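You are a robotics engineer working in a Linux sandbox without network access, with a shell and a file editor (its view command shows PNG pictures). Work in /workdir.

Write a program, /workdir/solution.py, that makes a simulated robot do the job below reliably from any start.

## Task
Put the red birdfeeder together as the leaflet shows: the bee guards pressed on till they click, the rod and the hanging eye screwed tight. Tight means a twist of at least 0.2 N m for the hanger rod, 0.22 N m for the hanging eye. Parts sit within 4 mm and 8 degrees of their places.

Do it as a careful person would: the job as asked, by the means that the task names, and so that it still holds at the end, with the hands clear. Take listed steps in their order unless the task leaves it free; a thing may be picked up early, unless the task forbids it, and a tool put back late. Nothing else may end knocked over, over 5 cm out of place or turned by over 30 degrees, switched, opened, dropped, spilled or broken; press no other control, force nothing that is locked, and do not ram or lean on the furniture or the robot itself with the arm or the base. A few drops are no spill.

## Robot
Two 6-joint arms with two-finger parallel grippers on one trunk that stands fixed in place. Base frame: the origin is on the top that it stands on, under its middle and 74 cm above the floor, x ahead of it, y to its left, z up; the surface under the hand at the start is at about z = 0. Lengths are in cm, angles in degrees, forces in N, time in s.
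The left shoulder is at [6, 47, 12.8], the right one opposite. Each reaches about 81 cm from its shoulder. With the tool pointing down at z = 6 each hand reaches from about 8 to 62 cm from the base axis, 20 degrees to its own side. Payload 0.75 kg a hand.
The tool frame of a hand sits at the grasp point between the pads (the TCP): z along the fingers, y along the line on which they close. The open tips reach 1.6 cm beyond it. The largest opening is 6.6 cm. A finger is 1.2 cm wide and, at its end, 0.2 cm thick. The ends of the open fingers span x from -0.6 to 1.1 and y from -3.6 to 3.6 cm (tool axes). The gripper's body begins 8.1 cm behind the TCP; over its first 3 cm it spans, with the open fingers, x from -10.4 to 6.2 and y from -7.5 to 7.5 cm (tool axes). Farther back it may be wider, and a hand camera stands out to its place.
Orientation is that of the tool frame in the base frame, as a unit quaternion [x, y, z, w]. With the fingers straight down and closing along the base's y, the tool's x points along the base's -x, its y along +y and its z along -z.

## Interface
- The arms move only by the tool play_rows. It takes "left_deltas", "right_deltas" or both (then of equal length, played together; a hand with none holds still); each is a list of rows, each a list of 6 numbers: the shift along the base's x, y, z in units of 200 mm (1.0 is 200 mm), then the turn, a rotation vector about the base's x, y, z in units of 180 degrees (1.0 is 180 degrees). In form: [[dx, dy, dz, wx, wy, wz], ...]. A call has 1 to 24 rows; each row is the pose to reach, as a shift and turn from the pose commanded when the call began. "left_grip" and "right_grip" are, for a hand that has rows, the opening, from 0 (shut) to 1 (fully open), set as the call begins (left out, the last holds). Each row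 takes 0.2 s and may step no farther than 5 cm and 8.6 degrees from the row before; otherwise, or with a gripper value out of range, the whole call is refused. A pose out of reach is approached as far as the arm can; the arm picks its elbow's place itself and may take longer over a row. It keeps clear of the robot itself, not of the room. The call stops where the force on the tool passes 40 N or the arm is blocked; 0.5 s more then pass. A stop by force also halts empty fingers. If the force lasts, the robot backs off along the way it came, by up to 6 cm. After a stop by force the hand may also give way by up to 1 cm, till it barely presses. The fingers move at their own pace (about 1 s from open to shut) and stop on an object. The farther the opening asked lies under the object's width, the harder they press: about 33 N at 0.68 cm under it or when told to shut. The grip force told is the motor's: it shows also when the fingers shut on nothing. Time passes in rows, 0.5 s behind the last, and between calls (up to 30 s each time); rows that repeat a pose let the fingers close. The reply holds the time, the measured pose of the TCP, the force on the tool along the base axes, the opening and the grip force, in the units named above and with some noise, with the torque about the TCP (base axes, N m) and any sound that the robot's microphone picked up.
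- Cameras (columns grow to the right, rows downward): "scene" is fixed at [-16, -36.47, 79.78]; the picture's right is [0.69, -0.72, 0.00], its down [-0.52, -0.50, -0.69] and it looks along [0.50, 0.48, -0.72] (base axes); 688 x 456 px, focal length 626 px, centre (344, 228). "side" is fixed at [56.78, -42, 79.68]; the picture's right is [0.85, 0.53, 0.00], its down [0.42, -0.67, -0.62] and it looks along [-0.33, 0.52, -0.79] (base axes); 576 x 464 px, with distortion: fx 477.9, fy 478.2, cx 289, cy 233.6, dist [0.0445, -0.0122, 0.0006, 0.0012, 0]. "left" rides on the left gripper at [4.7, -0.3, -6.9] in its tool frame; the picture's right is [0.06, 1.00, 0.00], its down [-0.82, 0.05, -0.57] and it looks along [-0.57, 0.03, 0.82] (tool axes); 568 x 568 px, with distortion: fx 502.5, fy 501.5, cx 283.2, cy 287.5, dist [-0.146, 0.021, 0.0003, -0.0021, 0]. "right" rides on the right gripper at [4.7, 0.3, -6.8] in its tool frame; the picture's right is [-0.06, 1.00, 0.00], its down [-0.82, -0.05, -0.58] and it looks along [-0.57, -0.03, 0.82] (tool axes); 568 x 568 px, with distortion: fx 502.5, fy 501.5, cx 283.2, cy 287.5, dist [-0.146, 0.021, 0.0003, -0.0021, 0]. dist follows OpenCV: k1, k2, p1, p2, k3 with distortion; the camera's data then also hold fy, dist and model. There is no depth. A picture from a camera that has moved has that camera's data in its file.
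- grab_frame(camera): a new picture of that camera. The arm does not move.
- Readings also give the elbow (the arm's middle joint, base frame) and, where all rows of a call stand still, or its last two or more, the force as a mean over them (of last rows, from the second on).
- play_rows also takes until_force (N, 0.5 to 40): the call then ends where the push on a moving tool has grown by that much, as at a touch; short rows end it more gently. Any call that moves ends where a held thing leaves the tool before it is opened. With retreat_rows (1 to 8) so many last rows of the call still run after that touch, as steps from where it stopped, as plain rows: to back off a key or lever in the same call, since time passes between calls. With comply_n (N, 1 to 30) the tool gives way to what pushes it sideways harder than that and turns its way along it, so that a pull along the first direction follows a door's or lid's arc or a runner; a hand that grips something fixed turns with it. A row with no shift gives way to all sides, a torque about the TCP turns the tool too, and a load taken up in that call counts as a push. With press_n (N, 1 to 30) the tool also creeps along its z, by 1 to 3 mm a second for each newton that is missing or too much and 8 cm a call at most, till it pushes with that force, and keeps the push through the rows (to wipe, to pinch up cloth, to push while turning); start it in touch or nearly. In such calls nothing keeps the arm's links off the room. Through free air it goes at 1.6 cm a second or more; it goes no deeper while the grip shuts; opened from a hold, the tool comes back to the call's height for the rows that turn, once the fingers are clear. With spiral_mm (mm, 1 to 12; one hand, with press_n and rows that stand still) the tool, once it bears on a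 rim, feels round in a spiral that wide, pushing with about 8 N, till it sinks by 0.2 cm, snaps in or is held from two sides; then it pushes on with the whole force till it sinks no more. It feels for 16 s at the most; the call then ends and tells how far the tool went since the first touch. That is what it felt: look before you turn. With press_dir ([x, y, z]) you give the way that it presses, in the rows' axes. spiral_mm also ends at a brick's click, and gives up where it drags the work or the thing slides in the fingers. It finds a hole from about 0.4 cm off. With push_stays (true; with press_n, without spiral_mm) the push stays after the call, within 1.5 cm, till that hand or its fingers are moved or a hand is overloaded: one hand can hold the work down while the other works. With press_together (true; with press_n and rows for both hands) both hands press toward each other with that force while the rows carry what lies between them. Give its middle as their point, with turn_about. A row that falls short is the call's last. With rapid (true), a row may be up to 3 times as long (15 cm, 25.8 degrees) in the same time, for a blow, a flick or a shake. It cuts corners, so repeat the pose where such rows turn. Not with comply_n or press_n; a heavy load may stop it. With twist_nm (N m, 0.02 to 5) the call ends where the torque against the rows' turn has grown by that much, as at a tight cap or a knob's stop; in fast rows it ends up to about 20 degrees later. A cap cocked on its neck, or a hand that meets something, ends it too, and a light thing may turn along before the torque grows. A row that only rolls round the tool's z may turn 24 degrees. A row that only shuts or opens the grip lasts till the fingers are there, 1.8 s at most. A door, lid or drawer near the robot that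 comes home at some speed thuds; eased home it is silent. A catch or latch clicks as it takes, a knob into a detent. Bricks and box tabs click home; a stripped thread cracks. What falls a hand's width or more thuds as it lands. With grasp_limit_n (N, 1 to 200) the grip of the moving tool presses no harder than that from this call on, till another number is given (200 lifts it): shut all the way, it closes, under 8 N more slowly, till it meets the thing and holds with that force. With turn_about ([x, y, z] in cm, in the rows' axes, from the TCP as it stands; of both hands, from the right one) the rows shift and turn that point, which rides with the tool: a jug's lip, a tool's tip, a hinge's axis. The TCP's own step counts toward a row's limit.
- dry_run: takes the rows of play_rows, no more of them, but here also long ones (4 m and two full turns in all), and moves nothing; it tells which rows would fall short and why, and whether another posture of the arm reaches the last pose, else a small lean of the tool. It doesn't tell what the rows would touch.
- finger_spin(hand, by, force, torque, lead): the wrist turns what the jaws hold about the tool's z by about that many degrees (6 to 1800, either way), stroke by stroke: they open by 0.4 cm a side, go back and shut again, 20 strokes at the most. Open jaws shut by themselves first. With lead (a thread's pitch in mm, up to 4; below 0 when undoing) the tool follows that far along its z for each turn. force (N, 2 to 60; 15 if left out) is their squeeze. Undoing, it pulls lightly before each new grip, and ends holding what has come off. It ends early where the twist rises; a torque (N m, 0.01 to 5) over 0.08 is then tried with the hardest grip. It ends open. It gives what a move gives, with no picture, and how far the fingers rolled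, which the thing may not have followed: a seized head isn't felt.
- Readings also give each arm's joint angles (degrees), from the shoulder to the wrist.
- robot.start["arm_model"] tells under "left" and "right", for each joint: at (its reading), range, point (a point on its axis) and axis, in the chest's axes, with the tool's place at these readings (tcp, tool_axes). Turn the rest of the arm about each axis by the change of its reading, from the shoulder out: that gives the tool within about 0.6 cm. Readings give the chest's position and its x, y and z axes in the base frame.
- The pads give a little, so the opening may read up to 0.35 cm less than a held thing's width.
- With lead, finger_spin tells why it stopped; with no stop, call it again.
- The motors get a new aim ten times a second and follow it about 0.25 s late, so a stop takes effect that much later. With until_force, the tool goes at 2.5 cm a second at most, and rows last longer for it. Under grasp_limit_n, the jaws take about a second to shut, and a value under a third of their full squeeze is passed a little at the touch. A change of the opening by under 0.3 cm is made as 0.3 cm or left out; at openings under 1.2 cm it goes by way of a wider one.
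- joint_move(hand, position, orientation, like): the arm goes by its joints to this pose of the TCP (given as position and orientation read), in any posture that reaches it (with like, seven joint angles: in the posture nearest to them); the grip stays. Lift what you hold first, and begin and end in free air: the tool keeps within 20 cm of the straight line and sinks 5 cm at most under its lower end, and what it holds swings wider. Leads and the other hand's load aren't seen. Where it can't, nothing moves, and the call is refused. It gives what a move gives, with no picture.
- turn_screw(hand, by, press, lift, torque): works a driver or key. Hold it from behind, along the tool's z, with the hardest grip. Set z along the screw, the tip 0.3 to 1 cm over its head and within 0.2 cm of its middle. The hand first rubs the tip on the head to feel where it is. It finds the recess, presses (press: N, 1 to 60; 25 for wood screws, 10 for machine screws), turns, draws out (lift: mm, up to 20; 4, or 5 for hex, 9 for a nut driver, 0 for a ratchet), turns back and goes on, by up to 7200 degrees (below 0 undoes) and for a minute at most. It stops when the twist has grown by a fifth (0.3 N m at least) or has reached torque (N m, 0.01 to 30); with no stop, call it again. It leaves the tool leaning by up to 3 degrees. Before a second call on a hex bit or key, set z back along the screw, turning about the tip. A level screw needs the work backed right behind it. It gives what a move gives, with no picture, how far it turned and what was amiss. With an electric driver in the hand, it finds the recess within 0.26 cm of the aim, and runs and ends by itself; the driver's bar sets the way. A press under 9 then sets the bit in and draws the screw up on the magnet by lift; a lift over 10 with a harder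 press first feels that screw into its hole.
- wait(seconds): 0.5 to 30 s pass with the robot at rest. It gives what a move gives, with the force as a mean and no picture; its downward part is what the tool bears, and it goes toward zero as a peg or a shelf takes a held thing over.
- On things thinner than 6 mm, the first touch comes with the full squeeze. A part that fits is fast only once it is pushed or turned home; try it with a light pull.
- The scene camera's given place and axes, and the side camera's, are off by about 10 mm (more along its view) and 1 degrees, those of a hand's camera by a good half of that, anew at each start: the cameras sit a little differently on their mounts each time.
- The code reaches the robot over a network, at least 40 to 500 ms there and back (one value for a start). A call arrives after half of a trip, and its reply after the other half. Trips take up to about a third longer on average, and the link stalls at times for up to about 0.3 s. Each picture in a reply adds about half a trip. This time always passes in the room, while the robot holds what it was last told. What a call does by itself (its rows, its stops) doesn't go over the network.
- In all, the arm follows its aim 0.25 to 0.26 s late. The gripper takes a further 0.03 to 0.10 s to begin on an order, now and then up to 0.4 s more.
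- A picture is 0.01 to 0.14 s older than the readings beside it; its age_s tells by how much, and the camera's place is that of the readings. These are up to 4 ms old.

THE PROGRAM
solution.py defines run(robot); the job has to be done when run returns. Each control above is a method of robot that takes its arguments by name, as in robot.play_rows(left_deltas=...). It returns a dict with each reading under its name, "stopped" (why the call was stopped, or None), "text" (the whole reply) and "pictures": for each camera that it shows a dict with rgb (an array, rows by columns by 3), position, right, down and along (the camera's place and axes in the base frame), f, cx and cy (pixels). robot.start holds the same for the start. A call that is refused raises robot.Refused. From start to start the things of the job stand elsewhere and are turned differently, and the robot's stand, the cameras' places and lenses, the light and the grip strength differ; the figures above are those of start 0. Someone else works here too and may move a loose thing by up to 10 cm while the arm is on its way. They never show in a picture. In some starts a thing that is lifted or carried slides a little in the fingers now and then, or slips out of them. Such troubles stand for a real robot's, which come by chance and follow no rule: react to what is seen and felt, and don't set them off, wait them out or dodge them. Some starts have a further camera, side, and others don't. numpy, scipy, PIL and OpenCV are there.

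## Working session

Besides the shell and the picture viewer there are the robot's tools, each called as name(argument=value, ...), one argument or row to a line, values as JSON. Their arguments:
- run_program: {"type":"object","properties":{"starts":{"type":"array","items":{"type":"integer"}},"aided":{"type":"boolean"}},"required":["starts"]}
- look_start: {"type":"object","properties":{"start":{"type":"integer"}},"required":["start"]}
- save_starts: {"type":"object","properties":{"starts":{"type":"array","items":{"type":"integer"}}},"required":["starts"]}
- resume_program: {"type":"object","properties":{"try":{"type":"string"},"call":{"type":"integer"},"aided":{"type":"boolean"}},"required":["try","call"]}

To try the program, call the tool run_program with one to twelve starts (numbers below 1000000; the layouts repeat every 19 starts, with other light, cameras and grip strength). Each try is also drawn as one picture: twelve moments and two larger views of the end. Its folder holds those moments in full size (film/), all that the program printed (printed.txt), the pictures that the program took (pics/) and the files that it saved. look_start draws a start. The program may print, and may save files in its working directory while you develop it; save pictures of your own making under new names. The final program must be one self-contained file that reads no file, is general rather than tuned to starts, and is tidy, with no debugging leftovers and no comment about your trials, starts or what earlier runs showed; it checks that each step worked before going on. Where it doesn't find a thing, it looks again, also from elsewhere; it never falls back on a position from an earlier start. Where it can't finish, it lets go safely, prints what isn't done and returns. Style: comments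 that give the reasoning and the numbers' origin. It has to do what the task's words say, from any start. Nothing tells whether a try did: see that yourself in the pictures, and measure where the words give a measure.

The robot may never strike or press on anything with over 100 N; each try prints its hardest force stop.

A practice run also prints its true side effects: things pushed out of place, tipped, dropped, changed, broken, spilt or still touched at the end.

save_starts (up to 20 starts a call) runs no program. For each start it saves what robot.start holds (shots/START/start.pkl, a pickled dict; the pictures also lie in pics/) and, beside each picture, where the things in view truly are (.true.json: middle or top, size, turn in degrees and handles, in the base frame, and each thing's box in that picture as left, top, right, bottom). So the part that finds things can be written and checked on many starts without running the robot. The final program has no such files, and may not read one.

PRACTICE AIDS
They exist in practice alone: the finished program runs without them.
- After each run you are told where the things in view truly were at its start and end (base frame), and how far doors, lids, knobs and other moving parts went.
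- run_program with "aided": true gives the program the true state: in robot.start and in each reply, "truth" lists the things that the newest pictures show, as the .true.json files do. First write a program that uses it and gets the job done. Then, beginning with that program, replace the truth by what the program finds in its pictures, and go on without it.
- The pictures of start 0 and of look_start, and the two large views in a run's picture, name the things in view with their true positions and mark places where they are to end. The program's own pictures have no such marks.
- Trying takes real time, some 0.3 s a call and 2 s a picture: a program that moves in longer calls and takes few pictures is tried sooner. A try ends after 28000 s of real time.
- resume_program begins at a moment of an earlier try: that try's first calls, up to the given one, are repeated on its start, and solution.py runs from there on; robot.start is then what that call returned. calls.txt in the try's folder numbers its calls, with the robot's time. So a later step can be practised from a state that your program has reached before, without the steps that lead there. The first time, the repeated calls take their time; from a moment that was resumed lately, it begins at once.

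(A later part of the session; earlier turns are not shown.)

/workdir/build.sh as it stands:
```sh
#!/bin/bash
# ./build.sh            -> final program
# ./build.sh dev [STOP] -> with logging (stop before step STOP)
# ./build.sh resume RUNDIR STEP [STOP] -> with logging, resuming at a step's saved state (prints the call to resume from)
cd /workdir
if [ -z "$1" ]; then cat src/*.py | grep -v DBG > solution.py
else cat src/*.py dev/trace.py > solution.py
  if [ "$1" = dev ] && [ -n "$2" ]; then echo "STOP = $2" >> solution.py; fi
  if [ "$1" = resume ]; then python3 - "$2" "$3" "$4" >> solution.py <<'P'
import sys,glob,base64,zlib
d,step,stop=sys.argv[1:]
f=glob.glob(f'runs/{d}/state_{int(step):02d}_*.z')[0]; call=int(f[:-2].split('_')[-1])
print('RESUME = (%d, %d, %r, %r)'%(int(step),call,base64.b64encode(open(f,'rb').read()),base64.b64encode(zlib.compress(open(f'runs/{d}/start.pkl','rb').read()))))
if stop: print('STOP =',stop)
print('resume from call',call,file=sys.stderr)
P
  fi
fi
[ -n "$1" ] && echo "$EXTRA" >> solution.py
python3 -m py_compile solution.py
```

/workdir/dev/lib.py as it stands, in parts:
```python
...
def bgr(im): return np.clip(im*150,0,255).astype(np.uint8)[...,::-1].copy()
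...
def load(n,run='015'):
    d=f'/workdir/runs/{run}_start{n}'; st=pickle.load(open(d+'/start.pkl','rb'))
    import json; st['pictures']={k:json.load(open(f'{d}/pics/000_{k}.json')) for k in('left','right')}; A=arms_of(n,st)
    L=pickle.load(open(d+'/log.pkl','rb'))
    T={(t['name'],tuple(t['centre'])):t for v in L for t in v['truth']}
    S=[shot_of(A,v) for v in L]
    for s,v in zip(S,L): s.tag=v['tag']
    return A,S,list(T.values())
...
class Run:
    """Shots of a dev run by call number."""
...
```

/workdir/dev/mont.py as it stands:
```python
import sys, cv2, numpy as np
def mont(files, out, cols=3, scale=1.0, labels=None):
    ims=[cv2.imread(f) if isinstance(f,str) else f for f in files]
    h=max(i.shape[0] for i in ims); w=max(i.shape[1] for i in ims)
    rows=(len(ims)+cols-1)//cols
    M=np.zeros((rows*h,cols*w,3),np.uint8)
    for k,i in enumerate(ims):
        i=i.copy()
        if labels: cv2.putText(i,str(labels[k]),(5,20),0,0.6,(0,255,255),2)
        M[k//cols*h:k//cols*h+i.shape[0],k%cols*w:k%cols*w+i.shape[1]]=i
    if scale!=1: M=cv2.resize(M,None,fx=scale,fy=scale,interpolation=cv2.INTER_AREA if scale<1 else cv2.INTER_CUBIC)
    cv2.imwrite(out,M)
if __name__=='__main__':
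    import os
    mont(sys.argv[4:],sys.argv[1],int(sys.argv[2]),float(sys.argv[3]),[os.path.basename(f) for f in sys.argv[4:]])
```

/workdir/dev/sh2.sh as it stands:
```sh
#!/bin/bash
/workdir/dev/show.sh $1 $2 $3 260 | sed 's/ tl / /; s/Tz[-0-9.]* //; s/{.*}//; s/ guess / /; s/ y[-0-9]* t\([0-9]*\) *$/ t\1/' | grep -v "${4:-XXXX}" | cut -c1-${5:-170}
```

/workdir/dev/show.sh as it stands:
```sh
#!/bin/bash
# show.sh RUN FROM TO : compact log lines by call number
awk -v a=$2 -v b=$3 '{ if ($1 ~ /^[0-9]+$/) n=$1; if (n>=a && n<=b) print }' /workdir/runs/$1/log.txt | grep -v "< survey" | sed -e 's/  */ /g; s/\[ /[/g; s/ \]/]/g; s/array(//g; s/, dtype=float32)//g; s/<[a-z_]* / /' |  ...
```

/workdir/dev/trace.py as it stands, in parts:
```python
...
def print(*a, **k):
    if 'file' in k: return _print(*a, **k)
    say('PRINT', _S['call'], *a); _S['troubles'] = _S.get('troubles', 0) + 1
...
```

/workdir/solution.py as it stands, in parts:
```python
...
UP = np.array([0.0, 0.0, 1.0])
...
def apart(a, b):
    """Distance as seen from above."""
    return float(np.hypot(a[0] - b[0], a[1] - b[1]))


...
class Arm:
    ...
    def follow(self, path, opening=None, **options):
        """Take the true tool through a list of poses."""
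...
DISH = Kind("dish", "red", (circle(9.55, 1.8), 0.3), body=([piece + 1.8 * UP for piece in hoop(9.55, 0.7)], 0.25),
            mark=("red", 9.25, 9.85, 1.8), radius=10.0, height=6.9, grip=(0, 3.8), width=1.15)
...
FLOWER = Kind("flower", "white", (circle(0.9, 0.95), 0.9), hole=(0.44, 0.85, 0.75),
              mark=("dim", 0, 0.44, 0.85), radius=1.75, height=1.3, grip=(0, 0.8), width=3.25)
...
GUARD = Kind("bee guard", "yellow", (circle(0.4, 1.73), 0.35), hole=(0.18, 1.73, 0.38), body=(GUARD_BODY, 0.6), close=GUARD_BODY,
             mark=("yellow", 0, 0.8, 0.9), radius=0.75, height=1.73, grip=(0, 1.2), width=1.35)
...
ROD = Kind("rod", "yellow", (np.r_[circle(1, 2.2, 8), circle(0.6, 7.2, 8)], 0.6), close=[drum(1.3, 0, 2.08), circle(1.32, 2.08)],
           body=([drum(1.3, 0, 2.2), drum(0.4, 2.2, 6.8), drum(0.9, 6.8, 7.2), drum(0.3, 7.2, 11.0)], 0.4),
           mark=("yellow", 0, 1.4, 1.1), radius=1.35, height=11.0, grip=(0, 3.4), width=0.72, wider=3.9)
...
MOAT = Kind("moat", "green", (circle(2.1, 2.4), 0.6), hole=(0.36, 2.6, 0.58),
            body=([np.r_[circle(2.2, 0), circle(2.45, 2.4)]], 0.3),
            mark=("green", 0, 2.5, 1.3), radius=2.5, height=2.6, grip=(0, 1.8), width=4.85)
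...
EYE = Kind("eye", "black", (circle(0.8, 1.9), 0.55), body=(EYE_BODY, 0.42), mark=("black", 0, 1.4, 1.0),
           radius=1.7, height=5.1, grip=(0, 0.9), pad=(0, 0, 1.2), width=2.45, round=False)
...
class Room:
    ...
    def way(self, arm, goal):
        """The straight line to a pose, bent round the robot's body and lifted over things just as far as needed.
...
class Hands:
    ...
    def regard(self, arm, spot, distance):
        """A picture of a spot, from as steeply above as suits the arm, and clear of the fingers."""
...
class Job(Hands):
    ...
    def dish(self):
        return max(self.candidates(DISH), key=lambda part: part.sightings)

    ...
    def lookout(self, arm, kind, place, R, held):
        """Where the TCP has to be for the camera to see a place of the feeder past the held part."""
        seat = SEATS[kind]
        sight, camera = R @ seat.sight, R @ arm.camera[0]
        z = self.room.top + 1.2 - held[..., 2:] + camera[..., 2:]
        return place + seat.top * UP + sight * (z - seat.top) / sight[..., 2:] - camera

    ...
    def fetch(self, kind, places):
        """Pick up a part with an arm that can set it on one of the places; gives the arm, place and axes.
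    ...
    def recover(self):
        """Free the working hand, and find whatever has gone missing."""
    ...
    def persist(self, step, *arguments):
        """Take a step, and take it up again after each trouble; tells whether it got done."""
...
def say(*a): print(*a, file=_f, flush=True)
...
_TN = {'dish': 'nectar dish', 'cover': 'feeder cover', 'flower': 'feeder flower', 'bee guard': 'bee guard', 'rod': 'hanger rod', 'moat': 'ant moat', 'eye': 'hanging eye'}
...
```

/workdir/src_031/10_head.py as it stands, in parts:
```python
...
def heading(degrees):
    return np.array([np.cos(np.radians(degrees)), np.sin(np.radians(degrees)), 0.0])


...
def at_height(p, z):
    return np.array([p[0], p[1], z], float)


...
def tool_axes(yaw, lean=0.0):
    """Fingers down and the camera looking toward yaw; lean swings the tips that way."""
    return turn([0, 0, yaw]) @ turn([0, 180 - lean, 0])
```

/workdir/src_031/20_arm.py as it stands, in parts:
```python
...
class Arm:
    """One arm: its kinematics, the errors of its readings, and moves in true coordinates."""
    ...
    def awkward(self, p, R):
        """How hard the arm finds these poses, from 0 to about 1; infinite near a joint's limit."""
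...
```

```bash
cd /workdir; cat dev/x1.py; for d in runs/026_start*; do echo "== $d"; grep "DROP\|LAND\|FELL\|CASE" $d/log.txt | cut -c1-200 | head -14; done | head -70
```

```text
def _exp(robot):
    job = Job(robot); job.persist(job.survey)
    def drop(kind, z, lean):
        part = max(job.known(kind), key=lambda p: min(apart(p.place, o.place) - o.kind.radius for o in job.room.parts if o is not p) - abs(apart(p.place, job.nearest(p.place).shoulder) - 40) / 3)
        arm = job.nearest(part.place); cost = job.room.grips(arm, part); R = AXES[least(cost)]
        job.pick(arm, part, R); job.lift(arm, z)
        if lean: arm.move(arm.pose()[0], turn(R[:, 1] * lean) @ R)
        arm.grip(6.6); arm.load = None; arm.grip(6.6)
        shot = job.regard(arm, part.place, 28); arm.grip(6.6)
        T = sorted([t for t in _S['truth'] if t['name'] == _TN[kind.name] and all(apart(t['centre'], o.place) > 1.2 for o in job.room.parts)], key=lambda t: apart(t['centre'], part.place))
        say('DROPPED', kind.name, z, lean, part.place, T[:1], 'shot', shot.call)
        if T and T[0]['tilt'] > 20:
            spot = at_height(T[0]['centre'], 0)
            for yaw in (0, 100, 200):
                Rr = tool_axes(wrap(bearing(spot - arm.shoulder) + yaw - 100), -20)
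                try: job.travel(arm, spot + 1.0 * UP - 7 * Rr[:, 2] + (4 * UP if kind is ROD else 0), Rr, 6.6); arm.look()
                except Trouble: pass
    for kind, z, lean in ((GUARD, 2, 0), (GUARD, 5, 0), (GUARD, 8, 10), (GUARD, 3, 35), (FLOWER, 3, 0), (FLOWER, 8, 0), (FLOWER, 8, 25), (MOAT, 12, 0), (ROD, 2.5, 0)):
        try: drop(kind, z, lean)
        except Trouble as t: say('TROUBLE', t); job.recover()
_run0 = _exp
== runs/026_start19
DROPPED bee guard 2 0 [ 26.87 -13.58  -0.  ] [{'name': 'bee guard', 'centre': [26.0, -15.2, 0.7], 'size': [1.5, 1.5, 1.7], 'yaw': 72.0, 'tilt': 90, 'foot_top_z': [-0.2, 1.7]}] shot 53
DROPPED bee guard 5 0 [ 32.53 -10.72   0.  ] [{'name': 'bee guard', 'centre': [32.6, -10.9, 0.9], 'size': [1.5, 1.5, 1.7], 'yaw': -154.0, 'tilt': 0, 'foot_top_z': [0.0, 1.7]}] shot 74
DROPPED bee guard 8 10 [18.13 -2.99  0.  ] [{'name': 'bee guard', 'centre': [26.0, -15.2, 0.7], 'size': [1.5, 1.5, 1.7], 'yaw': 72.0, 'tilt': 90, 'foot_top_z': [-0.2, 1.7]}] shot 92
DROPPED bee guard 3 35 [ 42.77 -19.37   0.  ] [{'name': 'bee guard', 'centre': [38.4, -20.8, 0.7], 'size': [1.5, 1.5, 1.7], 'yaw': -23.0, 'tilt': 90, 'foot_top_z': [-0.2, 1.7]}] shot 114
DROPPED flower 3 0 [19.99  4.18  0.  ] [{'name': 'feeder flower', 'centre': [25.0, 3.7, 0.7], 'size': [3.5, 3.3, 1.3], 'yaw': -41.0, 'tilt': 180, 'foot_top_z': [0.0, 1.3]}] shot 137
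DROPPED flower 8 0 [ 53.57 -11.6   -0.  ] [{'name': 'feeder flower', 'centre': [53.7, -12.7, 0.7], 'size': [3.5, 3.3, 1.3], 'yaw': -127.0, 'tilt': 0, 'foot_top_z': [0.0, 1.3]}] shot 162
DROPPED flower 8 25 [ 40.2  -12.44   0.  ] [{'name': 'feeder flower', 'centre': [35.1, -19.9, 0.7], 'size': [3.5, 3.3, 1.3], 'yaw': 90.0, 'tilt': 0, 'foot_top_z': [0.0, 1.3]}] shot 179
DROPPED moat 12 0 [51.4  45.62 -0.  ] [{'name': 'ant moat', 'centre': [52.0, 39.0, 1.3], 'size': [5.0, 5.0, 2.6], 'yaw': 116.0, 'tilt': 0, 'foot_top_z': [0.0, 2.6]}] shot 196
DROPPED rod 2.5 0 [46.81 28.76 -0.  ] [{'name': 'hanger rod', 'centre': [46.7, 28.4, 5.5], 'size': [2.7, 2.6, 11.0], 'yaw': 51.0, 'tilt': 0, 'foot_top_z': [0.0, 11.0]}] shot 213
== runs/026_start26
DROPPED bee guard 2 0 [ 36.96 -25.96   0.  ] [{'name': 'bee guard', 'centre': [38.2, -31.1, 0.7], 'size': [1.5, 1.5, 1.7], 'yaw': -172.0, 'tilt': 90, 'foot_top_z': [-0.2, 1.7]}] shot 63
DROPPED bee guard 5 0 [ 40.89 -20.94  -0.  ] [{'name': 'bee guard', 'centre': [40.7, -21.1, 0.9], 'size': [1.5, 1.5, 1.7], 'yaw': -140.0, 'tilt': 0, 'foot_top_z': [0.0, 1.7]}] shot 85
DROPPED bee guard 8 10 [45.49 10.03  0.  ] [{'name': 'bee guard', 'centre': [44.6, 15.7, 0.9], 'size': [1.5, 1.5, 1.7], 'yaw': -32.0, 'tilt': 0, 'foot_top_z': [0.0, 1.7]}] shot 107
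DROPPED bee guard 3 35 [ 15.65 -17.7   -0.  ] [{'name': 'bee guard', 'centre': [40.7, -21.1, 0.9], 'size': [1.5, 1.5, 1.7], 'yaw': -140.0, 'tilt': 0, 'foot_top_z': [0.0, 1.7]}] shot 125
DROPPED flower 3 0 [ 11.98 -10.9    0.  ] [{'name': 'feeder flower', 'centre': [11.7, -10.9, 0.7], 'size': [3.5, 3.3, 1.3], 'yaw': -52.0, 'tilt': 0, 'foot_top_z': [0.0, 1.3]}] shot 140
DROPPED flower 8 0 [ 41.98 -13.28   0.  ] [{'name': 'feeder flower', 'centre': [41.3, -13.9, 0.7], 'size': [3.5, 3.3, 1.3], 'yaw': 4.0, 'tilt': 0, 'foot_top_z': [0.0, 1.3]}] shot 155
DROPPED flower 8 25 [ 49.6  -19.29   0.  ] [{'name': 'feeder flower', 'centre': [45.1, -22.5, 0.7], 'size': [3.5, 3.3, 1.3], 'yaw': 91.0, 'tilt': 0, 'foot_top_z': [0.0, 1.3]}] shot 173
DROPPED moat 12 0 [57.14 25.64 -0.  ] [{'name': 'ant moat', 'centre': [57.1, 22.8, 1.3], 'size': [5.0, 5.0, 2.6], 'yaw': -136.0, 'tilt': 180, 'foot_top_z': [0.0, 2.6]}] shot 191
DROPPED rod 2.5 0 [48.76 17.96 -0.  ] [{'name': 'hanger rod', 'centre': [48.9, 17.8, 5.5], 'size': [2.7, 2.6, 11.0], 'yaw': 98.0, 'tilt': 0, 'foot_top_z': [0.0, 11.0]}] shot 215
== runs/026_start30
DROPPED bee guard 2 0 [13.68 -7.01 -0.  ] [{'name': 'bee guard', 'centre': [14.4, -6.4, 0.9], 'size': [1.5, 1.5, 1.7], 'yaw': -136.0, 'tilt': 0, 'foot_top_z': [0.0, 1.7]}] shot 53
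DROPPED bee guard 5 0 [ 43.67 -31.54  -0.  ] [{'name': 'bee guard', 'centre': [42.2, -40.8, 0.7], 'size': [1.5, 1.5, 1.7], 'yaw': -148.0, 'tilt': 90, 'foot_top_z': [-0.2, 1.7]}] shot 70
DROPPED bee guard 8 10 [ 49.26 -18.44  -0.  ] [{'name': 'bee guard', 'centre': [41.2, -18.8, 0.9], 'size': [1.5, 1.5, 1.7], 'yaw': -118.0, 'tilt': 180, 'foot_top_z': [0.0, 1.7]}] shot 95
DROPPED flower 3 0 [ 41.3 -22.7   0. ] [{'name': 'feeder flower', 'centre': [41.9, -22.4, 0.7], 'size': [3.5, 3.3, 1.3], 'yaw': 29.0, 'tilt': 0, 'foot_top_z': [0.0, 1.3]}] shot 143
DROPPED flower 8 25 [ 41.59 -22.64   0.  ] [{'name': 'feeder flower', 'centre': [42.0, -28.4, 0.7], 'size': [3.5, 3.3, 1.3], 'yaw': 25.0, 'tilt': 0, 'foot_top_z': [0.0, 1.3]}] shot 178
DROPPED moat 12 0 [46.74 39.04 -0.  ] [{'name': 'ant moat', 'centre': [46.7, 39.0, 1.3], 'size': [5.0, 5.0, 2.6], 'yaw': 11.0, 'tilt': 0, 'foot_top_z': [0.0, 2.6]}] shot 194
DROPPED rod 2.5 0 [39.97 20.53 -0.  ] [{'name': 'hanger rod', 'centre': [40.2, 20.7, 5.5], 'size': [2.7, 2.6, 11.0], 'yaw': 76.0, 'tilt': 0, 'foot_top_z': [0.0, 11.0]}] shot 211
```

```bash
cd /workdir; cat > dev/x4.py <<'E'

def _exp(robot):
    job = Job(robot); job.persist(job.survey); job.persist(job.place_dish); job.persist(job.fit_cover)
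    rng = np.random.default_rng(int(job.dish.place[0] * 1000)); many = bool(rng.random() < 0.4)
    for left in (4, 3, 2, 1, 0) if many else (4, 3): job.persist(job.fit_on_peg, FLOWER, left)
    places, state = job.pegs
    def drop(kind, r):
        on = places[state == 0] if kind is FLOWER else places[state == 1] if kind is GUARD else job.dish.place[None]
        if kind in (MOAT, EYE): job.room.top = 16.5
        arm, place, R = job.fetch(kind, on)
        path = job.room.way(arm, (job.lookout(arm, kind, place, R, R @ arm.held), R)); job.room.top = DISH.height
        far = [apart(p + Q @ arm.held, job.dish.place) for p, Q in path]
        k = max(min([i for i, f in enumerate(far) if f < r + 2.6] + [len(path) - 2]), 1)
        arm.follow(path[:k]); before = [t['centre'] for t in _S['truth']]
        shot = job.regard.__func__  # keep
        arm.follow(path[k:], 6.6); arm.load = None; job.loose[kind.name] -= 1
        shot = job.regard(arm, job.dish.place + 5 * UP, 26)
        D = [t for t in _S['truth'] if t['name'] == 'nectar dish'][0]['centre']
        T = [t for t in _S['truth'] if t['name'] == _TN[kind.name] and apart(t['centre'], D) < 16 and all(np.linalg.norm(np.array(t['centre']) - c) > 0.9 for c in SEEN)]
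        say('DROPPED', kind.name, 'r%.1f' % far[k], 'shot', shot.call, *['-> r%.1f z%.1f t%.0f' % (apart(t['centre'], D), t['centre'][2], t['tilt']) for t in T])
        SEEN.extend(np.array(t['centre']) for t in _S['truth'])
    SEEN = [np.array(t['centre']) for t in _S['truth']]
    plan = [(FLOWER, r) for r in (10.5, 8.5, 6.5) if not many] + [(GUARD, r) for r in (11, 9.5, 8, 6.5, 5)] + [(MOAT, rng.uniform(5, 11)), (EYE, rng.uniform(5, 11)), (ROD, rng.uniform(5, 11))]
    for kind, r in plan:
        try: drop(kind, r)
        except Trouble as t:
            say('TROUBLE', t)
            try: job.recover()
            except Trouble as t: say('TROUBLE', t)
_run0 = _exp
E
EXTRA="LIMIT=900; TROUBLES=10" ./build.sh dev; cat dev/x4.py >> solution.py; python3 -m py_compile solution.py
```

```text
(no output)
```

run_program(
  starts=[3,4,7,15,16,17],
  aided=true,
)

```text
start 3: the program ran to its end; ended at 430 s after 342 calls; force stops 0; side effects: none; picture: runs/032_start3/film.png
truly, at the start (base frame, cm): nectar dish middle [34.0, -3.0, 3.4], turned -90.0 degrees; feeder cover middle [35.4, 23.6, 1.5], turned 17.0 degrees; feeder flower middle [21.4, -32.7, 0.7], turned -59.0 degrees; feeder flower middle [50.9, -36.1, 0.7], turned -110.0 degrees; feeder flower middle [39.9, -29.9, 0.7], turned -28.0 degrees; feeder flower middle [49.8, 4.4, 0.7], turned -94.0 degrees; feeder flower middle [9.3, -11.2, 0.7], turned 71.0 degrees; ant moat middle [58.4, 25.6, 1.3], turned 166.0 degrees; bee guard middle [26.8, -41.4, 0.9], turned -83.0 degrees; bee guard middle [46.0, -30.0, 0.9], turned 94.0 degrees; bee guard middle [17.1, -18.4, 0.9], turned 111.0 degrees; bee guard middle [7.3, -31.3, 0.9], turned 144.0 degrees; bee guard middle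 [40.2, -21.2, 0.9], turned -54.0 degrees; hanger rod middle [48.6, 15.0, 5.5], turned 119.0 degrees; hanging eye middle [19.1, -7.8, 1.2], turned -59.0 degrees; blue square cover middle [42.5, 46.5, 1.9], turned -65.0 degrees
truly, at the end (base frame, cm): nectar dish middle [29.6, 3.6, 3.4], turned -89.0 degrees; feeder cover middle [29.6, 3.6, 4.1], turned 1.0 degrees; feeder flower middle [32.4, 7.7, 4.5], turned 47.0 degrees; feeder flower middle [24.9, 2.0, 4.5], turned -51.0 degrees; feeder flower middle [34.4, 2.2, 4.5], turned 2.0 degrees; feeder flower middle [26.5, 7.6, 4.5], turned -140.0 degrees; feeder flower middle [29.7, -1.4, 4.5], turned 43.0 degrees; ant moat middle [42.6, 14.3, 1.3], turned 150.0 degrees; bee guard middle [26.6, -7.8, 0.9], turned 49.0 degrees; bee guard middle [30.8, -3.5, 1.0], turned -86.0 degrees; bee guard middle [32.2, -10.5, 0.7], turned 69.0 degrees; bee guard middle [21.5, -10.7, 0.7], turned -93.0 degrees; bee guard middle [34.6, -8.6, 0.9], turned -38.0 degrees; hanger rod middle [41.3, 10.1, 5.5], turned 101.0 degrees; hanging eye middle [19.2, -7.6, 1.2], turned -63.0 degrees; juicing bowl middle [39.5, -51.4, 3.1], turned -90.0 degrees

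start 4: the program ran to its end; ended at 431 s after 305 calls; force stops 0; side effects: none; picture: runs/032_start4/film.png
truly, at the start (base frame, cm): nectar dish middle [31.3, 5.5, 3.4], turned -94.0 degrees; feeder cover middle [25.7, 30.6, 1.5], turned 74.0 degrees; feeder flower middle [25.5, -27.9, 0.7], turned -174.0 degrees; feeder flower middle [14.5, -17.7, 0.7], turned 34.0 degrees; feeder flower middle [13.6, -1.8, 0.7], turned 125.0 degrees; feeder flower middle [57.6, -23.4, 0.7], turned -17.0 degrees; feeder flower middle [48.7, -8.6, 0.7], turned -140.0 degrees; ant moat middle [48.3, 35.3, 1.3], turned 144.0 degrees; bee guard middle [33.7, -10.9, 0.9], turned -16.0 degrees; bee guard middle [16.3, -31.8, 0.9], turned 63.0 degrees; bee guard middle [30.7, -16.6, 0.9], turned -124.0 degrees; bee guard middle [33.6, -26.6, 0.9], turned 66.0 degrees; bee guard middle [46.4, -3.4, 0.9], turned -6.0 degrees; hanger rod middle [47.2, 20.8, 5.5], turned 106.0 degrees; hanging eye middle [47.1, 4.1, 1.2], turned -100.0 degrees; juicing bowl middle [39.5, -41.4, 3.1], turned -90.0 degrees
truly, at the end (base frame, cm):

start 7: the program ran to its end; ended at 447 s after 338 calls; force stops 0; side effects: none; picture: runs/032_start7/film.png
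truly, at the start (base frame, cm): nectar dish middle [29.7, 6.8, 3.4], turned -99.0 degrees; feeder cover middle [14.9, 29.4, 1.5], turned -18.0 degrees; feeder flower middle [11.9, -10.9, 0.7], turned -52.0 degrees; feeder flower middle [41.9, -13.5, 0.7], turned 0.0 degrees; feeder flower middle [21.2, -16.6, 0.7], turned -34.0 degrees; feeder flower middle [49.4, -19.5, 0.7], turned 101.0 degrees; feeder flower middle [34.5, -20.6, 0.7], turned -32.0 degrees; ant moat middle [57.3, 25.4, 1.3], turned 153.0 degrees; bee guard middle [18.0, -22.4, 0.9], turned 146.0 degrees; bee guard middle [45.5, 9.9, 0.9], turned -27.0 degrees; bee guard middle [36.7, -26.2, 0.9], turned -41.0 degrees; bee guard middle [40.7, -21.2, 0.9], turned -145.0 degrees; bee guard middle [15.5, -17.8, 0.9], turned -140.0 degrees; hanger rod middle [48.9, 17.8, 5.5], turned 98.0 degrees; hanging eye middle [31.1, -13.7, 1.2], turned 41.0 degrees; foam sieve middle [24.0, -38.0, 1.4], turned -90.0 degrees
truly, at the end (base frame, cm): nectar dish middle [29.4, 6.8, 3.4], turned -101.0 degrees; feeder cover middle [29.3, 6.8, 4.1], turned -1.0 degrees; feeder flower middle [32.3, 10.8, 4.5], turned -24.0 degrees; feeder flower middle [34.0, 5.2, 4.5], turned 16.0 degrees; feeder flower middle [26.5, 11.0, 4.5], turned -18.0 degrees; feeder flower middle [29.2, 1.9, 4.5], turned 73.0 degrees; feeder flower middle [24.6, 5.4, 4.5], turned -92.0 degrees; ant moat middle [42.3, 16.3, 1.3], turned 109.0 degrees; bee guard middle [35.3, -8.7, 0.7], turned 56.0 degrees; bee guard middle [43.7, 11.3, 0.7], turned -89.0 degrees; bee guard middle [36.4, -10.5, 0.7], turned -134.0 degrees; bee guard middle [33.5, -7.2, 0.7], turned 137.0 degrees; bee guard middle [25.9, -3.7, 0.9], turned -161.0 degrees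; hanger rod middle [41.8, 3.9, 1.0], turned -2.0 degrees; hanging eye middle [19.7, -9.2, 1.2], turned 79.0 degrees; juicing bowl middle [39.5, -41.3, 3.1], turned -90.0 degrees

start 15: the program ran to its end; ended at 503 s after 390 calls; force stops 0; side effects: none; picture: runs/032_start15/film.png
truly, at the start (base frame, cm): nectar dish middle [25.9, 9.6, 3.4], turned -106.0 degrees; feeder cover middle [23.5, 33.0, 1.5], turned 10.0 degrees; feeder flower middle [13.8, -7.4, 0.7], turned -90.0 degrees; feeder flower middle [20.0, -17.1, 0.7], turned 130.0 degrees; feeder flower middle [52.3, -19.1, 0.7], turned 88.0 degrees; feeder flower middle [47.5, -2.7, 0.7], turned -28.0 degrees; feeder flower middle [45.5, 9.2, 0.7], turned 63.0 degrees; ant moat middle [37.8, 32.9, 1.3], turned 94.0 degrees; bee guard middle [36.4, -5.6, 0.9], turned -27.0 degrees; bee guard middle [42.3, 25.8, 0.9], turned -142.0 degrees; bee guard middle [27.7, -27.0, 0.9], turned 88.0 degrees; bee guard middle [14.3, -27.0, 0.9], turned 129.0 degrees; bee guard middle [43.5, -22.7, 0.9], turned 40.0 degrees; hanger rod middle [48.1, 23.9, 5.5], turned 78.0 degrees; hanging eye middle [32.2, -15.9, 1.2], turned -123.0 degrees; foam sieve middle [24.0, -38.0, 1.4], turned -90.0 degrees
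truly, at the end (base frame, cm): nectar dish middle [25.2, 10.1, 3.4], turned -104.0 degrees; feeder cover middle [25.2, 10.1, 4.1], turned -6.0 degrees; feeder flower middle [22.7, 14.4, 4.5], turned -73.0 degrees; feeder flower middle [20.3, 9.0, 4.5], turned 76.0 degrees; feeder flower middle [28.4, 13.8, 4.5], turned 130.0 degrees; feeder flower middle [24.7, 5.1, 4.5], turned 6.0 degrees; feeder flower middle [29.7, 8.0, 4.5], turned 51.0 degrees; ant moat middle [31.2, 21.3, 1.3], turned 82.0 degrees; bee guard middle [34.2, -0.2, 0.7], turned 49.0 degrees; bee guard middle [40.8, 6.9, 0.7], turned 172.0 degrees; bee guard middle [29.6, -9.8, 0.9], turned -31.0 degrees; bee guard middle [25.9, 1.6, 0.9], turned -60.0 degrees; bee guard middle [25.8, -0.3, 0.7], turned -174.0 degrees; hanger rod middle [30.6, 12.6, 6.5], turned 90.0 degrees; hanging eye middle [38.6, 18.6, 1.2], turned 179.0 degrees; juicing bowl middle [39.5, -41.4, 3.1], turned -90.0 degrees

start 16: the program ran to its end; ended at 543 s after 402 calls; force stops 0; side effects: none; picture: runs/032_start16/film.png
truly, at the start (base frame, cm): nectar dish middle [36.4, 1.0, 3.4], turned -75.0 degrees; feeder cover middle [16.4, 30.8, 1.5], turned 18.0 degrees; feeder flower middle [17.9, -2.4, 0.7], turned 42.0 degrees; feeder flower middle [12.2, -10.6, 0.7], turned -39.0 degrees; feeder flower middle [37.6, -18.4, 0.7], turned 178.0 degrees; feeder flower middle [18.2, -18.6, 0.7], turned -9.0 degrees; feeder flower middle [15.7, -32.2, 0.7], turned -75.0 degrees; ant moat middle [31.9, 27.9, 1.3], turned -172.0 degrees; bee guard middle [21.4, -24.8, 0.9], turned -172.0 degrees; bee guard middle [9.1, -20.6, 0.9], turned 124.0 degrees; bee guard middle [47.4, -24.3, 0.9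], turned -123.0 degrees; bee guard middle [44.8, -17.6, 0.9], turned 12.0 degrees; bee guard middle [34.0, -30.3, 0.9], turned 7.0 degrees; hanger rod middle [47.0, 17.2, 5.5], turned 51.0 degrees; hanging eye middle [31.9, -17.0, 1.2], turned -167.0 degrees; red round cover middle [34.0, 47.5, 1.9], turned -90.0 degrees
truly, at the end (base frame, cm): nectar dish middle [32.0, 5.0, 3.4], turned -76.0 degrees; feeder cover middle [32.0, 5.0, 4.1], turned 43.0 degrees; feeder flower middle [21.9, 1.3, 1.6], turned 104.0 degrees; feeder flower middle [21.5, -4.3, 0.7], turned 36.0 degrees; feeder flower middle [29.5, 0.6, 4.5], turned 152.0 degrees; feeder flower middle [35.4, 1.4, 4.5], turned -24.0 degrees; feeder flower middle [23.8, -7.0, 0.7], turned 70.0 degrees; ant moat middle [25.7, 21.1, 1.3], turned 79.0 degrees; bee guard middle [27.6, -2.5, 0.7], turned -53.0 degrees; bee guard middle [15.3, -20.1, 0.7], turned -174.0 degrees; bee guard middle [48.5, -16.0, 0.7], turned 37.0 degrees; bee guard middle [36.4, -5.9, 0.9], turned 9.0 degrees; bee guard middle [31.8, -8.6, 0.9], turned 25.0 degrees; hanger rod middle [43.8, 14.0, 5.5], turned 36.0 degrees; hanging eye middle [26.4, -5.1, 1.3], turned 44.0 degrees; juicing bowl middle [39.5, -41.3, 3.1], turned -90.0 degrees

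start 17: the program ran to its end; ended at 590 s after 378 calls; force stops 0; side effects: none; picture: runs/032_start17/film.png
truly, at the start (base frame, cm): nectar dish middle [28.8, 17.2, 3.4], turned -88.0 degrees; feeder cover middle [30.7, 43.5, 1.5], turned 13.0 degrees; feeder flower middle [18.7, -4.8, 0.7], turned -30.0 degrees; feeder flower middle [29.8, -20.2, 0.7], turned 110.0 degrees; feeder flower middle [32.4, -3.7, 0.7], turned -28.0 degrees; feeder flower middle [22.9, -11.9, 0.7], turned 117.0 degrees; feeder flower middle [41.9, -17.4, 0.7], turned 7.0 degrees; ant moat middle [45.2, 46.8, 1.3], turned -103.0 degrees; bee guard middle [12.4, -14.6, 0.9], turned -41.0 degrees; bee guard middle [34.3, 2.0, 0.9], turned 88.0 degrees; bee guard middle [50.0, 20.6, 0.9], turned 106.0 degrees; bee guard middle [48.4, -5.9, 0.9], turned -16.0 degrees; bee guard middle [40.3, -9.6, 0.9], turned -149.0 degrees; hanger rod middle [44.3, 38.2, 5.5], turned 122.0 degrees; hanging eye middle [44.8, 0.5, 1.2], turned 150.0 degrees; foam sieve middle [24.0, -28.0, 1.4], turned -90.0 degrees
truly, at the end (base frame, cm): nectar dish middle [28.0, 17.9, 3.4], turned -87.0 degrees; feeder cover middle [27.9, 17.9, 4.1], turned -17.0 degrees; feeder flower middle [26.3, 22.7, 4.5], turned -1.0 degrees; feeder flower middle [32.0, 15.1, 4.5], turned 171.0 degrees; feeder flower middle [22.9, 17.9, 4.5], turned 5.0 degrees; feeder flower middle [31.9, 20.8, 4.5], turned 145.0 degrees; feeder flower middle [26.5, 13.2, 4.5], turned -128.0 degrees; ant moat middle [34.4, 30.7, 1.3], turned -173.0 degrees; bee guard middle [24.2, 7.2, 0.7], turned -12.0 degrees; bee guard middle [36.2, 5.4, 0.9], turned 101.0 degrees; bee guard middle [37.8, 20.3,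 1.0], turned 83.0 degrees; bee guard middle [31.2, 0.9, 0.7], turned -45.0 degrees; bee guard middle [30.4, 10.2, 0.9], turned 144.0 degrees; hanger rod middle [43.8, 23.8, 1.0], turned 50.0 degrees; hanging eye middle [43.6, 17.7, 1.3], turned 153.0 degrees; juicer base middle [34.0, -58.0, 7.6], turned -90.0 degrees
```

```bash
cd /workdir; for d in runs/032_start*; do echo "== $d"; grep "DROPPED\|TROUBLE\|PRINT" $d/log.txt | sed 's/DROPPED //' | cut -c1-110; done
```

```text
== runs/032_start15
PRINT 94 Trouble: the peg isn't where it was.
PRINT 115 Trouble: the flower isn't where it was.
bee guard r12.4 shot 267 -> r10.4 z0.7 t90
bee guard r9.9 shot 281
bee guard r8.9 shot 296 -> r13.7 z0.7 t90
bee guard r7.9 shot 312 -> r15.9 z0.7 t90
bee guard r7.0 shot 326 -> r8.7 z0.9 t177
moat r11.1 shot 340 -> r12.6 z1.3 t0
eye r11.8 shot 375 -> r15.8 z1.2 t90
rod r7.5 shot 390 -> r6.0 z6.5 t43
== runs/032_start16
PRINT 82 Trouble: the cover has moved in the fingers.
PRINT 127 Trouble: the fingers didn't close on the flower as they should.
PRINT 138 Trouble: the flower isn't where it was.
flower r13.0 shot 217 -> r15.3 z1.2 t36
flower r9.7 shot 234 -> r10.6 z1.6 t83
flower r8.2 shot 250 -> r14.3 z0.7 t180
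bee guard r12.1 shot 264
bee guard r10.8 shot 277 -> r13.6 z0.9 t0
bee guard r9.8 shot 292 -> r11.8 z0.9 t0
bee guard r8.8 shot 307 -> r12.2 z0.7 t90
bee guard r6.0 shot 320 -> r8.3 z8.3 t0
moat r6.6 shot 335
eye r9.1 shot 389 -> r11.5 z1.3 t90
rod r12.0 shot 402 -> r14.8 z5.5 t0
== runs/032_start17
bee guard r13.2 shot 219 -> r11.4 z0.7 t90
bee guard r11.1 shot 232 -> r13.1 z0.9 t0
bee guard r10.3 shot 247 -> r15.5 z0.7 t90
bee guard r8.3 shot 282 -> r14.9 z0.9 t0
bee guard r7.1 shot 316 -> r8.1 z0.9 t180
moat r11.8 shot 331 -> r14.3 z1.3 t0
eye r11.4 shot 365 -> r15.6 z1.3 t90
rod r11.8 shot 378
== runs/032_start3
bee guard r12.9 shot 234 -> r15.3 z0.9 t0
bee guard r11.1 shot 249 -> r13.2 z0.9 t0
bee guard r10.6 shot 263 -> r14.3 z0.7 t90
bee guard r9.0 shot 277 -> r11.8 z0.9 t180
bee guard r6.8 shot 290 -> r7.2 z1.0 t141
moat r10.4 shot 306
TROUBLE the fingers didn't close on the eye as they should
rod r12.3 shot 342 -> r13.4 z5.5 t0
== runs/032_start4
flower r11.2 shot 122 -> r12.7 z0.7 t0
flower r10.5 shot 136 -> r11.5 z0.7 t0
flower r7.6 shot 152 -> r9.7 z8.4 t1
bee guard r13.3 shot 165
bee guard r10.8 shot 180
bee guard r8.8 shot 196
TROUBLE the fingers don't get down to the bee guard
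bee guard r6.2 shot 219
moat r8.7 shot 234
eye r7.3 shot 290
rod r7.2 shot 305
== runs/032_start7
bee guard r11.7 shot 217
bee guard r11.3 shot 230 -> r14.6 z0.7 t90
bee guard r8.6 shot 244
bee guard r8.3 shot 257 -> r11.1 z0.9 t0
bee guard r5.7 shot 273 -> r15.0 z0.7 t90
moat r12.5 shot 289
eye r7.3 shot 322
rod r10.2 shot 338 -> r12.7 z1.0 t94
```

View /workdir/runs/032_start4/film.png

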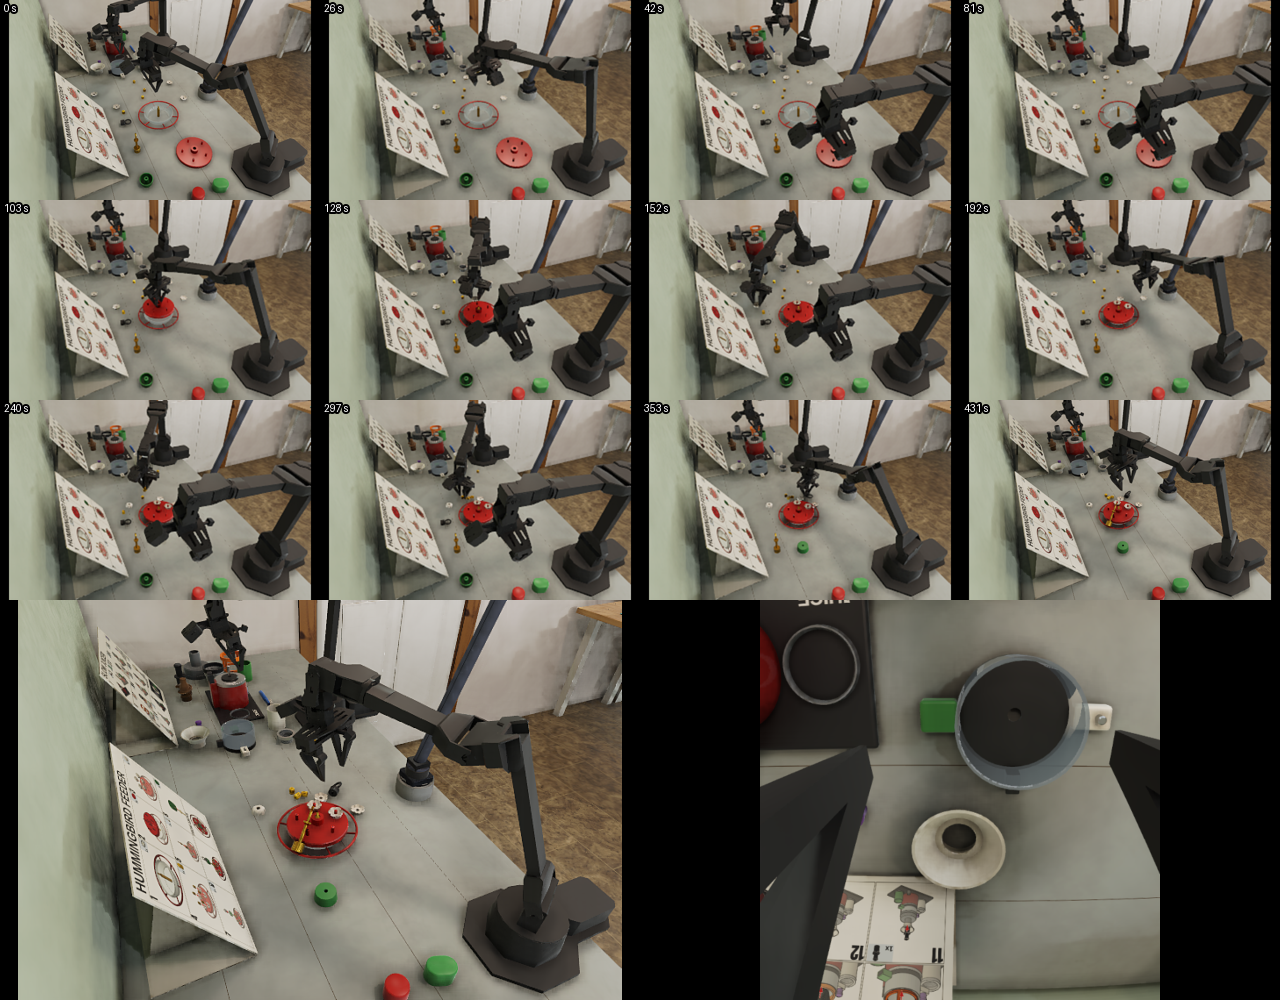

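```bash
cd /workdir; dev/sh2.sh 032_start4 146 166 " aim \| nod " 190 | head -24; cat dev/t45.py
```

```text
 146 219 r grip [57.4 -22.97 1.85] [12.8 7.8] y30 F [-4.7 -1.9 0.9] w3.26 
 MEAS 147 pick flower held [57.58 -22.84 -0.] -> [0.04 0.07] held:0.75 T[57.6 -23.4 0.] t0
 148 220 r lift [57.29 -23.05 3.18] [12.5 7.6] y30 F [1. 1.1 -2.4] w3.26 foot [57.45 -22.85 1.31] T[57.5 -23.5 1.3] t1
 149 224 r drop [38.59 -0.02 9.62] [8.9 12.9] y56 F [-1.8 -4.4 -0.8] w3.26 foot [38.68 0.25 7.75] T[39. -0.1 7.7] t1
 150 225 r drop [35.82 3.57 9.61] [7.5 13.2] y60 F [-3.1 -4.7 -0.5] w6.56 foot [35.88 3.84 7.73] T[39. -0.1 7.7] t1
 151 227 r travel [26.82 -1.74 20.49] [3.9 7.1] y60 F [2.4 4.4 1.6] w6.56 
DROPPED flower r7.6 shot 152 -> r9.7 z8.4 t1
> pick 152 right bee guard[33.71 -26.31 -0.] lean0
 153 230 r travel [33.87 -26.1 7.51] [0.1 0.1] y29 F [2. 1.5 -0.3] w6.56 
 MEAS 155 pick bee guard [33.71 -26.31 -0.] -> [-0.05 -0.02] body:0.94 hole:0.80,0.95 probe:2.86 T[33.6 -26.6 0.] t0
 156 233 r approach [34.25 -26.01 3.51] [1.2 0.9] y30 F [0.3 -0.5 1.8] w3.57 
 159 236 r grip [33.83 -26.23 2.27] [0.1 -0.3] y30 F [0. -0.6 4.] w1.39 
 MEAS 160 pick bee guard held [33.67 -26.32 -0.] -> [0. 0.04] body:0.66 probe:2.86 T[33.6 -26.6 0.] t0
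 161 238 r lift [33.92 -26.12 4.49] [-0.1 -0.2] y30 F [-0.3 0.3 -2.1] w1.39 foot [33.72 -26.16 2.22] T[33.6 -26.6 0.] t0
 162 240 r drop [32.09 -9.71 8.06] [0. 0.1] y39 F [-1.4 -2.4 0.2] w1.39 foot [31.9 -9.76 5.79] T[33.7 -10.9 0.] t0
 163 242 r drop [30.94 1.76 10.12] [-0. -0.2] y45 F [-0.8 -1.4 0.5] w6.60 foot [30.76 1.67 7.85] T[33.7 -10.9 0.] t0
 164 244 r travel [26.82 -1.71 20.13] [3.6 6.7] y60 F [2.7 5.7 0.9] w6.60 
DROPPED bee guard r13.3 shot 165
> pick 165 right bee guard[30.6 -16.38 -0.] lean0
 166 246 r travel [31.08 -16.45 7.13] [-0.1 -0.1] y45 F [2.7 2.2 -0.4] w6.60 
 MEAS 168 pick bee guard [30.6 -16.38 -0.] -> [-0.03 -0.01] body:0.95 hole:0.81,0.96 probe:2.86 T[30.7 -16.6 0.] t0
from lib import *
r=Run(sys.argv[1]); ims=[]
for c in map(int,sys.argv[2:]):
    ims.append(cv2.resize(bgr(r.shot(c).rgb),None,fx=0.7,fy=0.7,interpolation=cv2.INTER_AREA)); cv2.putText(ims[-1],str(c),(5,20),0,0.6,(255,255,0),2)
while len(ims)%4 and len(ims)>4: ims.append(ims[0]*0)
cv2.imwrite('/tmp/a.png',np.vstack([np.hstack(ims[k:k+4]) for k in range(0,len(ims),4)]))
```

```bash
cd /workdir/dev; cat > t80.py <<'E'
from lib import *
ims=[]
for a in sys.argv[1:]:
    n,c=a.split(':'); r=Run(n); im=bgr(r.shot(int(c)).rgb); im=cv2.resize(im,None,fx=0.7,fy=0.7,interpolation=cv2.INTER_AREA); cv2.putText(im,a,(5,20),0,0.6,(255,255,0),2); ims.append(im)
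while len(ims)%3: ims.append(ims[0]*0)
cv2.imwrite('/tmp/a.png',np.vstack([np.hstack(ims[k:k+3]) for k in range(0,len(ims),3)]))
E
python3 t80.py 032_start4:152 032_start4:305 032_start16:402 032_start15:390 032_start17:378 032_start3:342
```

```text
(no output)
```

View /tmp/a.png

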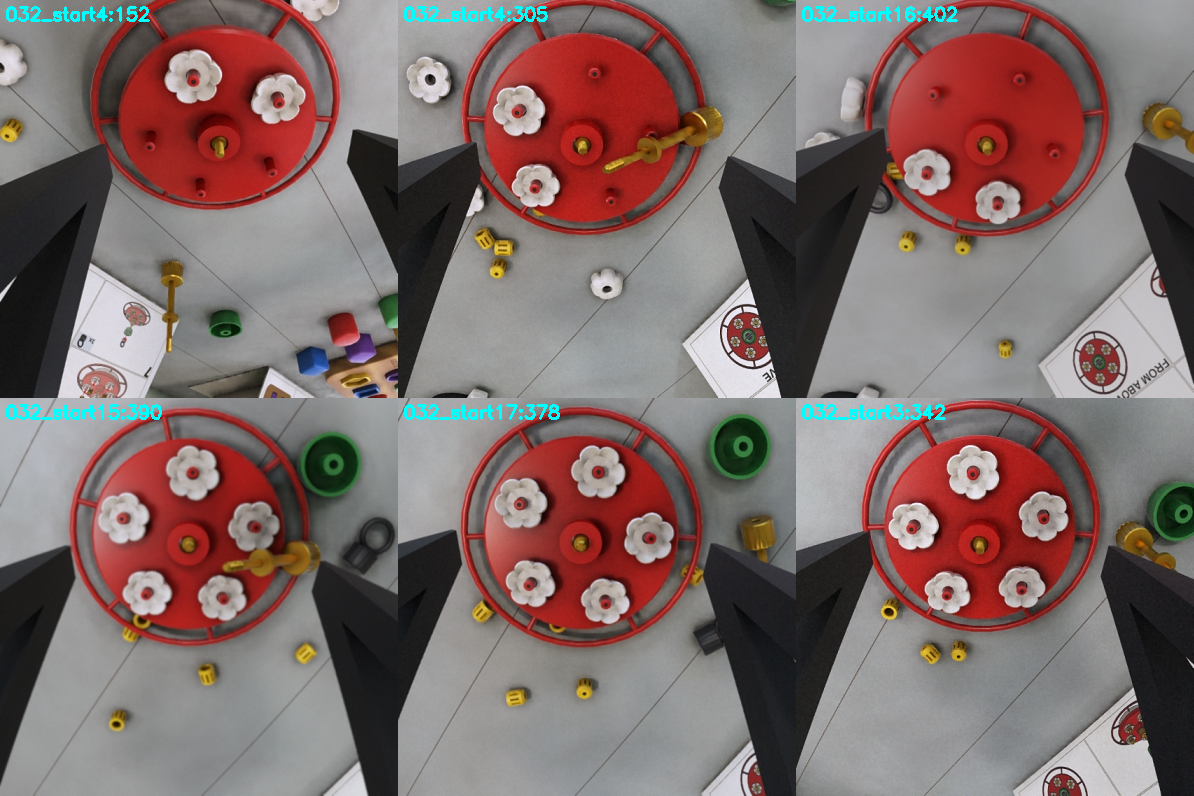

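```bash
cd /workdir/dev; cat > t81.py <<'E'
from lib import *
class R0: start=pickle.load(open('/workdir/shots/0/start.pkl','rb'))
a=Arm(R0,'left')
for z in (5,9,17,22,24):
    print(z,[d for d in range(15,62) if np.isfinite(a.awkward(at_height(a.shoulder+d*heading(-45),z),tool_axes(-45)))][::1][:1],[d for d in range(15,62) if np.isfinite(a.awkward(at_height(a.shoulder+d*heading(-45),z),tool_axes(-45)))][-1:])
E
python3 t81.py; grep -h -A14 "^> pick.* dish" ../runs/031_start101/log.txt | cut -c1-200 | head -24; grep -n "DISH" ../src/*.py | cut -c1-170
```

```text
5 [15] [58]
9 [15] [57]
17 [15] [54]
22 [15] [51]
24 [15] [50]
> pick 37 left dish[37.96  0.31  0.  ] lean0
  38 82 r travel<rest [ 35.72 -44.4   24.87] tl [-10.6  -1.1] y5 F [-3.3 -1.  -1.3] Tz0.03 w6.60  
  39 86 l travel<pick [38.51  0.17 10.04] tl [-0.2 -0.1] y-0 F [-3.9  6.5 -1.2] Tz-0.04 w6.60  
  MEAS 41 pick<carry post  guess [37.96  0.31  0.  ] -> [ 0.15 -0.18]  body:0.71 probe:3.33 T[38.1 -0.2  0. ] y177 t0
  42 88 l approach<pick [38.5   0.35  6.56] tl [ 0.8 -0.9] y-0 F [ 5.5 -7.  -0.5] Tz-0.06 w3.41  
  43 89 l nod<sink [38.4   0.56  5.77] tl [0.2 0. ] y-0 F [-3.5  5.8 -0.5] Tz-0.05 w3.41  
  44 90 l aim<approach [38.4   0.2   5.78] tl [ 0.2 -1. ] y0 F [-3.4  5.   0.1] Tz-0.07 w3.41  
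  45 91 l aim<approach [38.57 -0.04  5.71] tl [ 0.7 -1.6] y0 F [ 2.1 -2.   1.4] Tz-0.03 w3.41  
  46 92 l aim<approach [38.49 -0.01  5.7 ] tl [ 0.4 -1.5] y0 F [ 0.8 -0.9  0.9] Tz-0.01 w3.41  
  47 93 l nod<sink [38.24  0.29  5.06] tl [-0.5 -0.5] y0 F [-4.8  5.9 -0.7] Tz-0.02 w3.41  
  48 94 l grip<pick [38.24  0.27  5.07] tl [-0.4 -0.5] y0 F [-2.2  5.1  0.7] Tz-0.03 w1.10  
  MEAS 49 pick<carry post held guess [38.11  0.13  0.  ] -> [0.03 0.11]  body:0.69 probe:3.33 T[38.1 -0.1  0. ] y177 t0
  50 96 l lift<pick [38.38  0.09  7.14] tl [-0.  -0.8] y-0 F [ 0.6 -0.1 -2.6] Tz0.02 w1.10 foot [38.33  0.08  2.06] T[38.3 -0.3  2. ] y177 t0 
> put 50 left [35.  7.  0.] lean0
  51 99 l travel<put [35.04  6.74  6.43] tl [ 0.8 -1.5] y-60 F [ 2.3 -3.9 -2.5] Tz0.03 w1.10 foot [35.13  6.69  1.35] T[35.1  6.4  1. ] y118 t2 
../src/40_find.py:207:DISH = Kind("dish", "red", (circle(9.55, 1.8), 0.3), body=([piece + 1.8 * UP for piece in hoop(9.55, 0.7)], 0.25),
../src/50_calibrate.py:41:    kinds = [DISH, COVER, FLOWER, GUARD, MOAT]
../src/60_room.py:35:        self.top = DISH.height      # how tall the feeder has grown
../src/60_room.py:77:                if part.kind is DISH:       # the perch ring, the cover with its guards, and the middle
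../src/60_room.py:78:                    sizes = [(DISH.radius, 2.7), (COVER.radius, 6.4), (MOAT.radius, self.top)]
../src/70_hands.py:28:        self.kinds = [DISH, COVER, FLOWER, GUARD, ROD, MOAT, LYING_EYE]
../src/70_hands.py:61:            if part.kind is not DISH and any(apart(seen_at, dish.place) < COVER.radius for dish in self.known(DISH)):
../src/70_hands.py:145:        looks = POST if kind is DISH else kind       # from close by, little shows of the dish's rim
../src/70_hands.py:221:        spots = self.room.free(kind.radius, [part], step=1.0 if kind is DISH else 2.0)
../src/80_job.py:44:        return max(self.candidates(DISH), key=lambda part: part.sightings)
```

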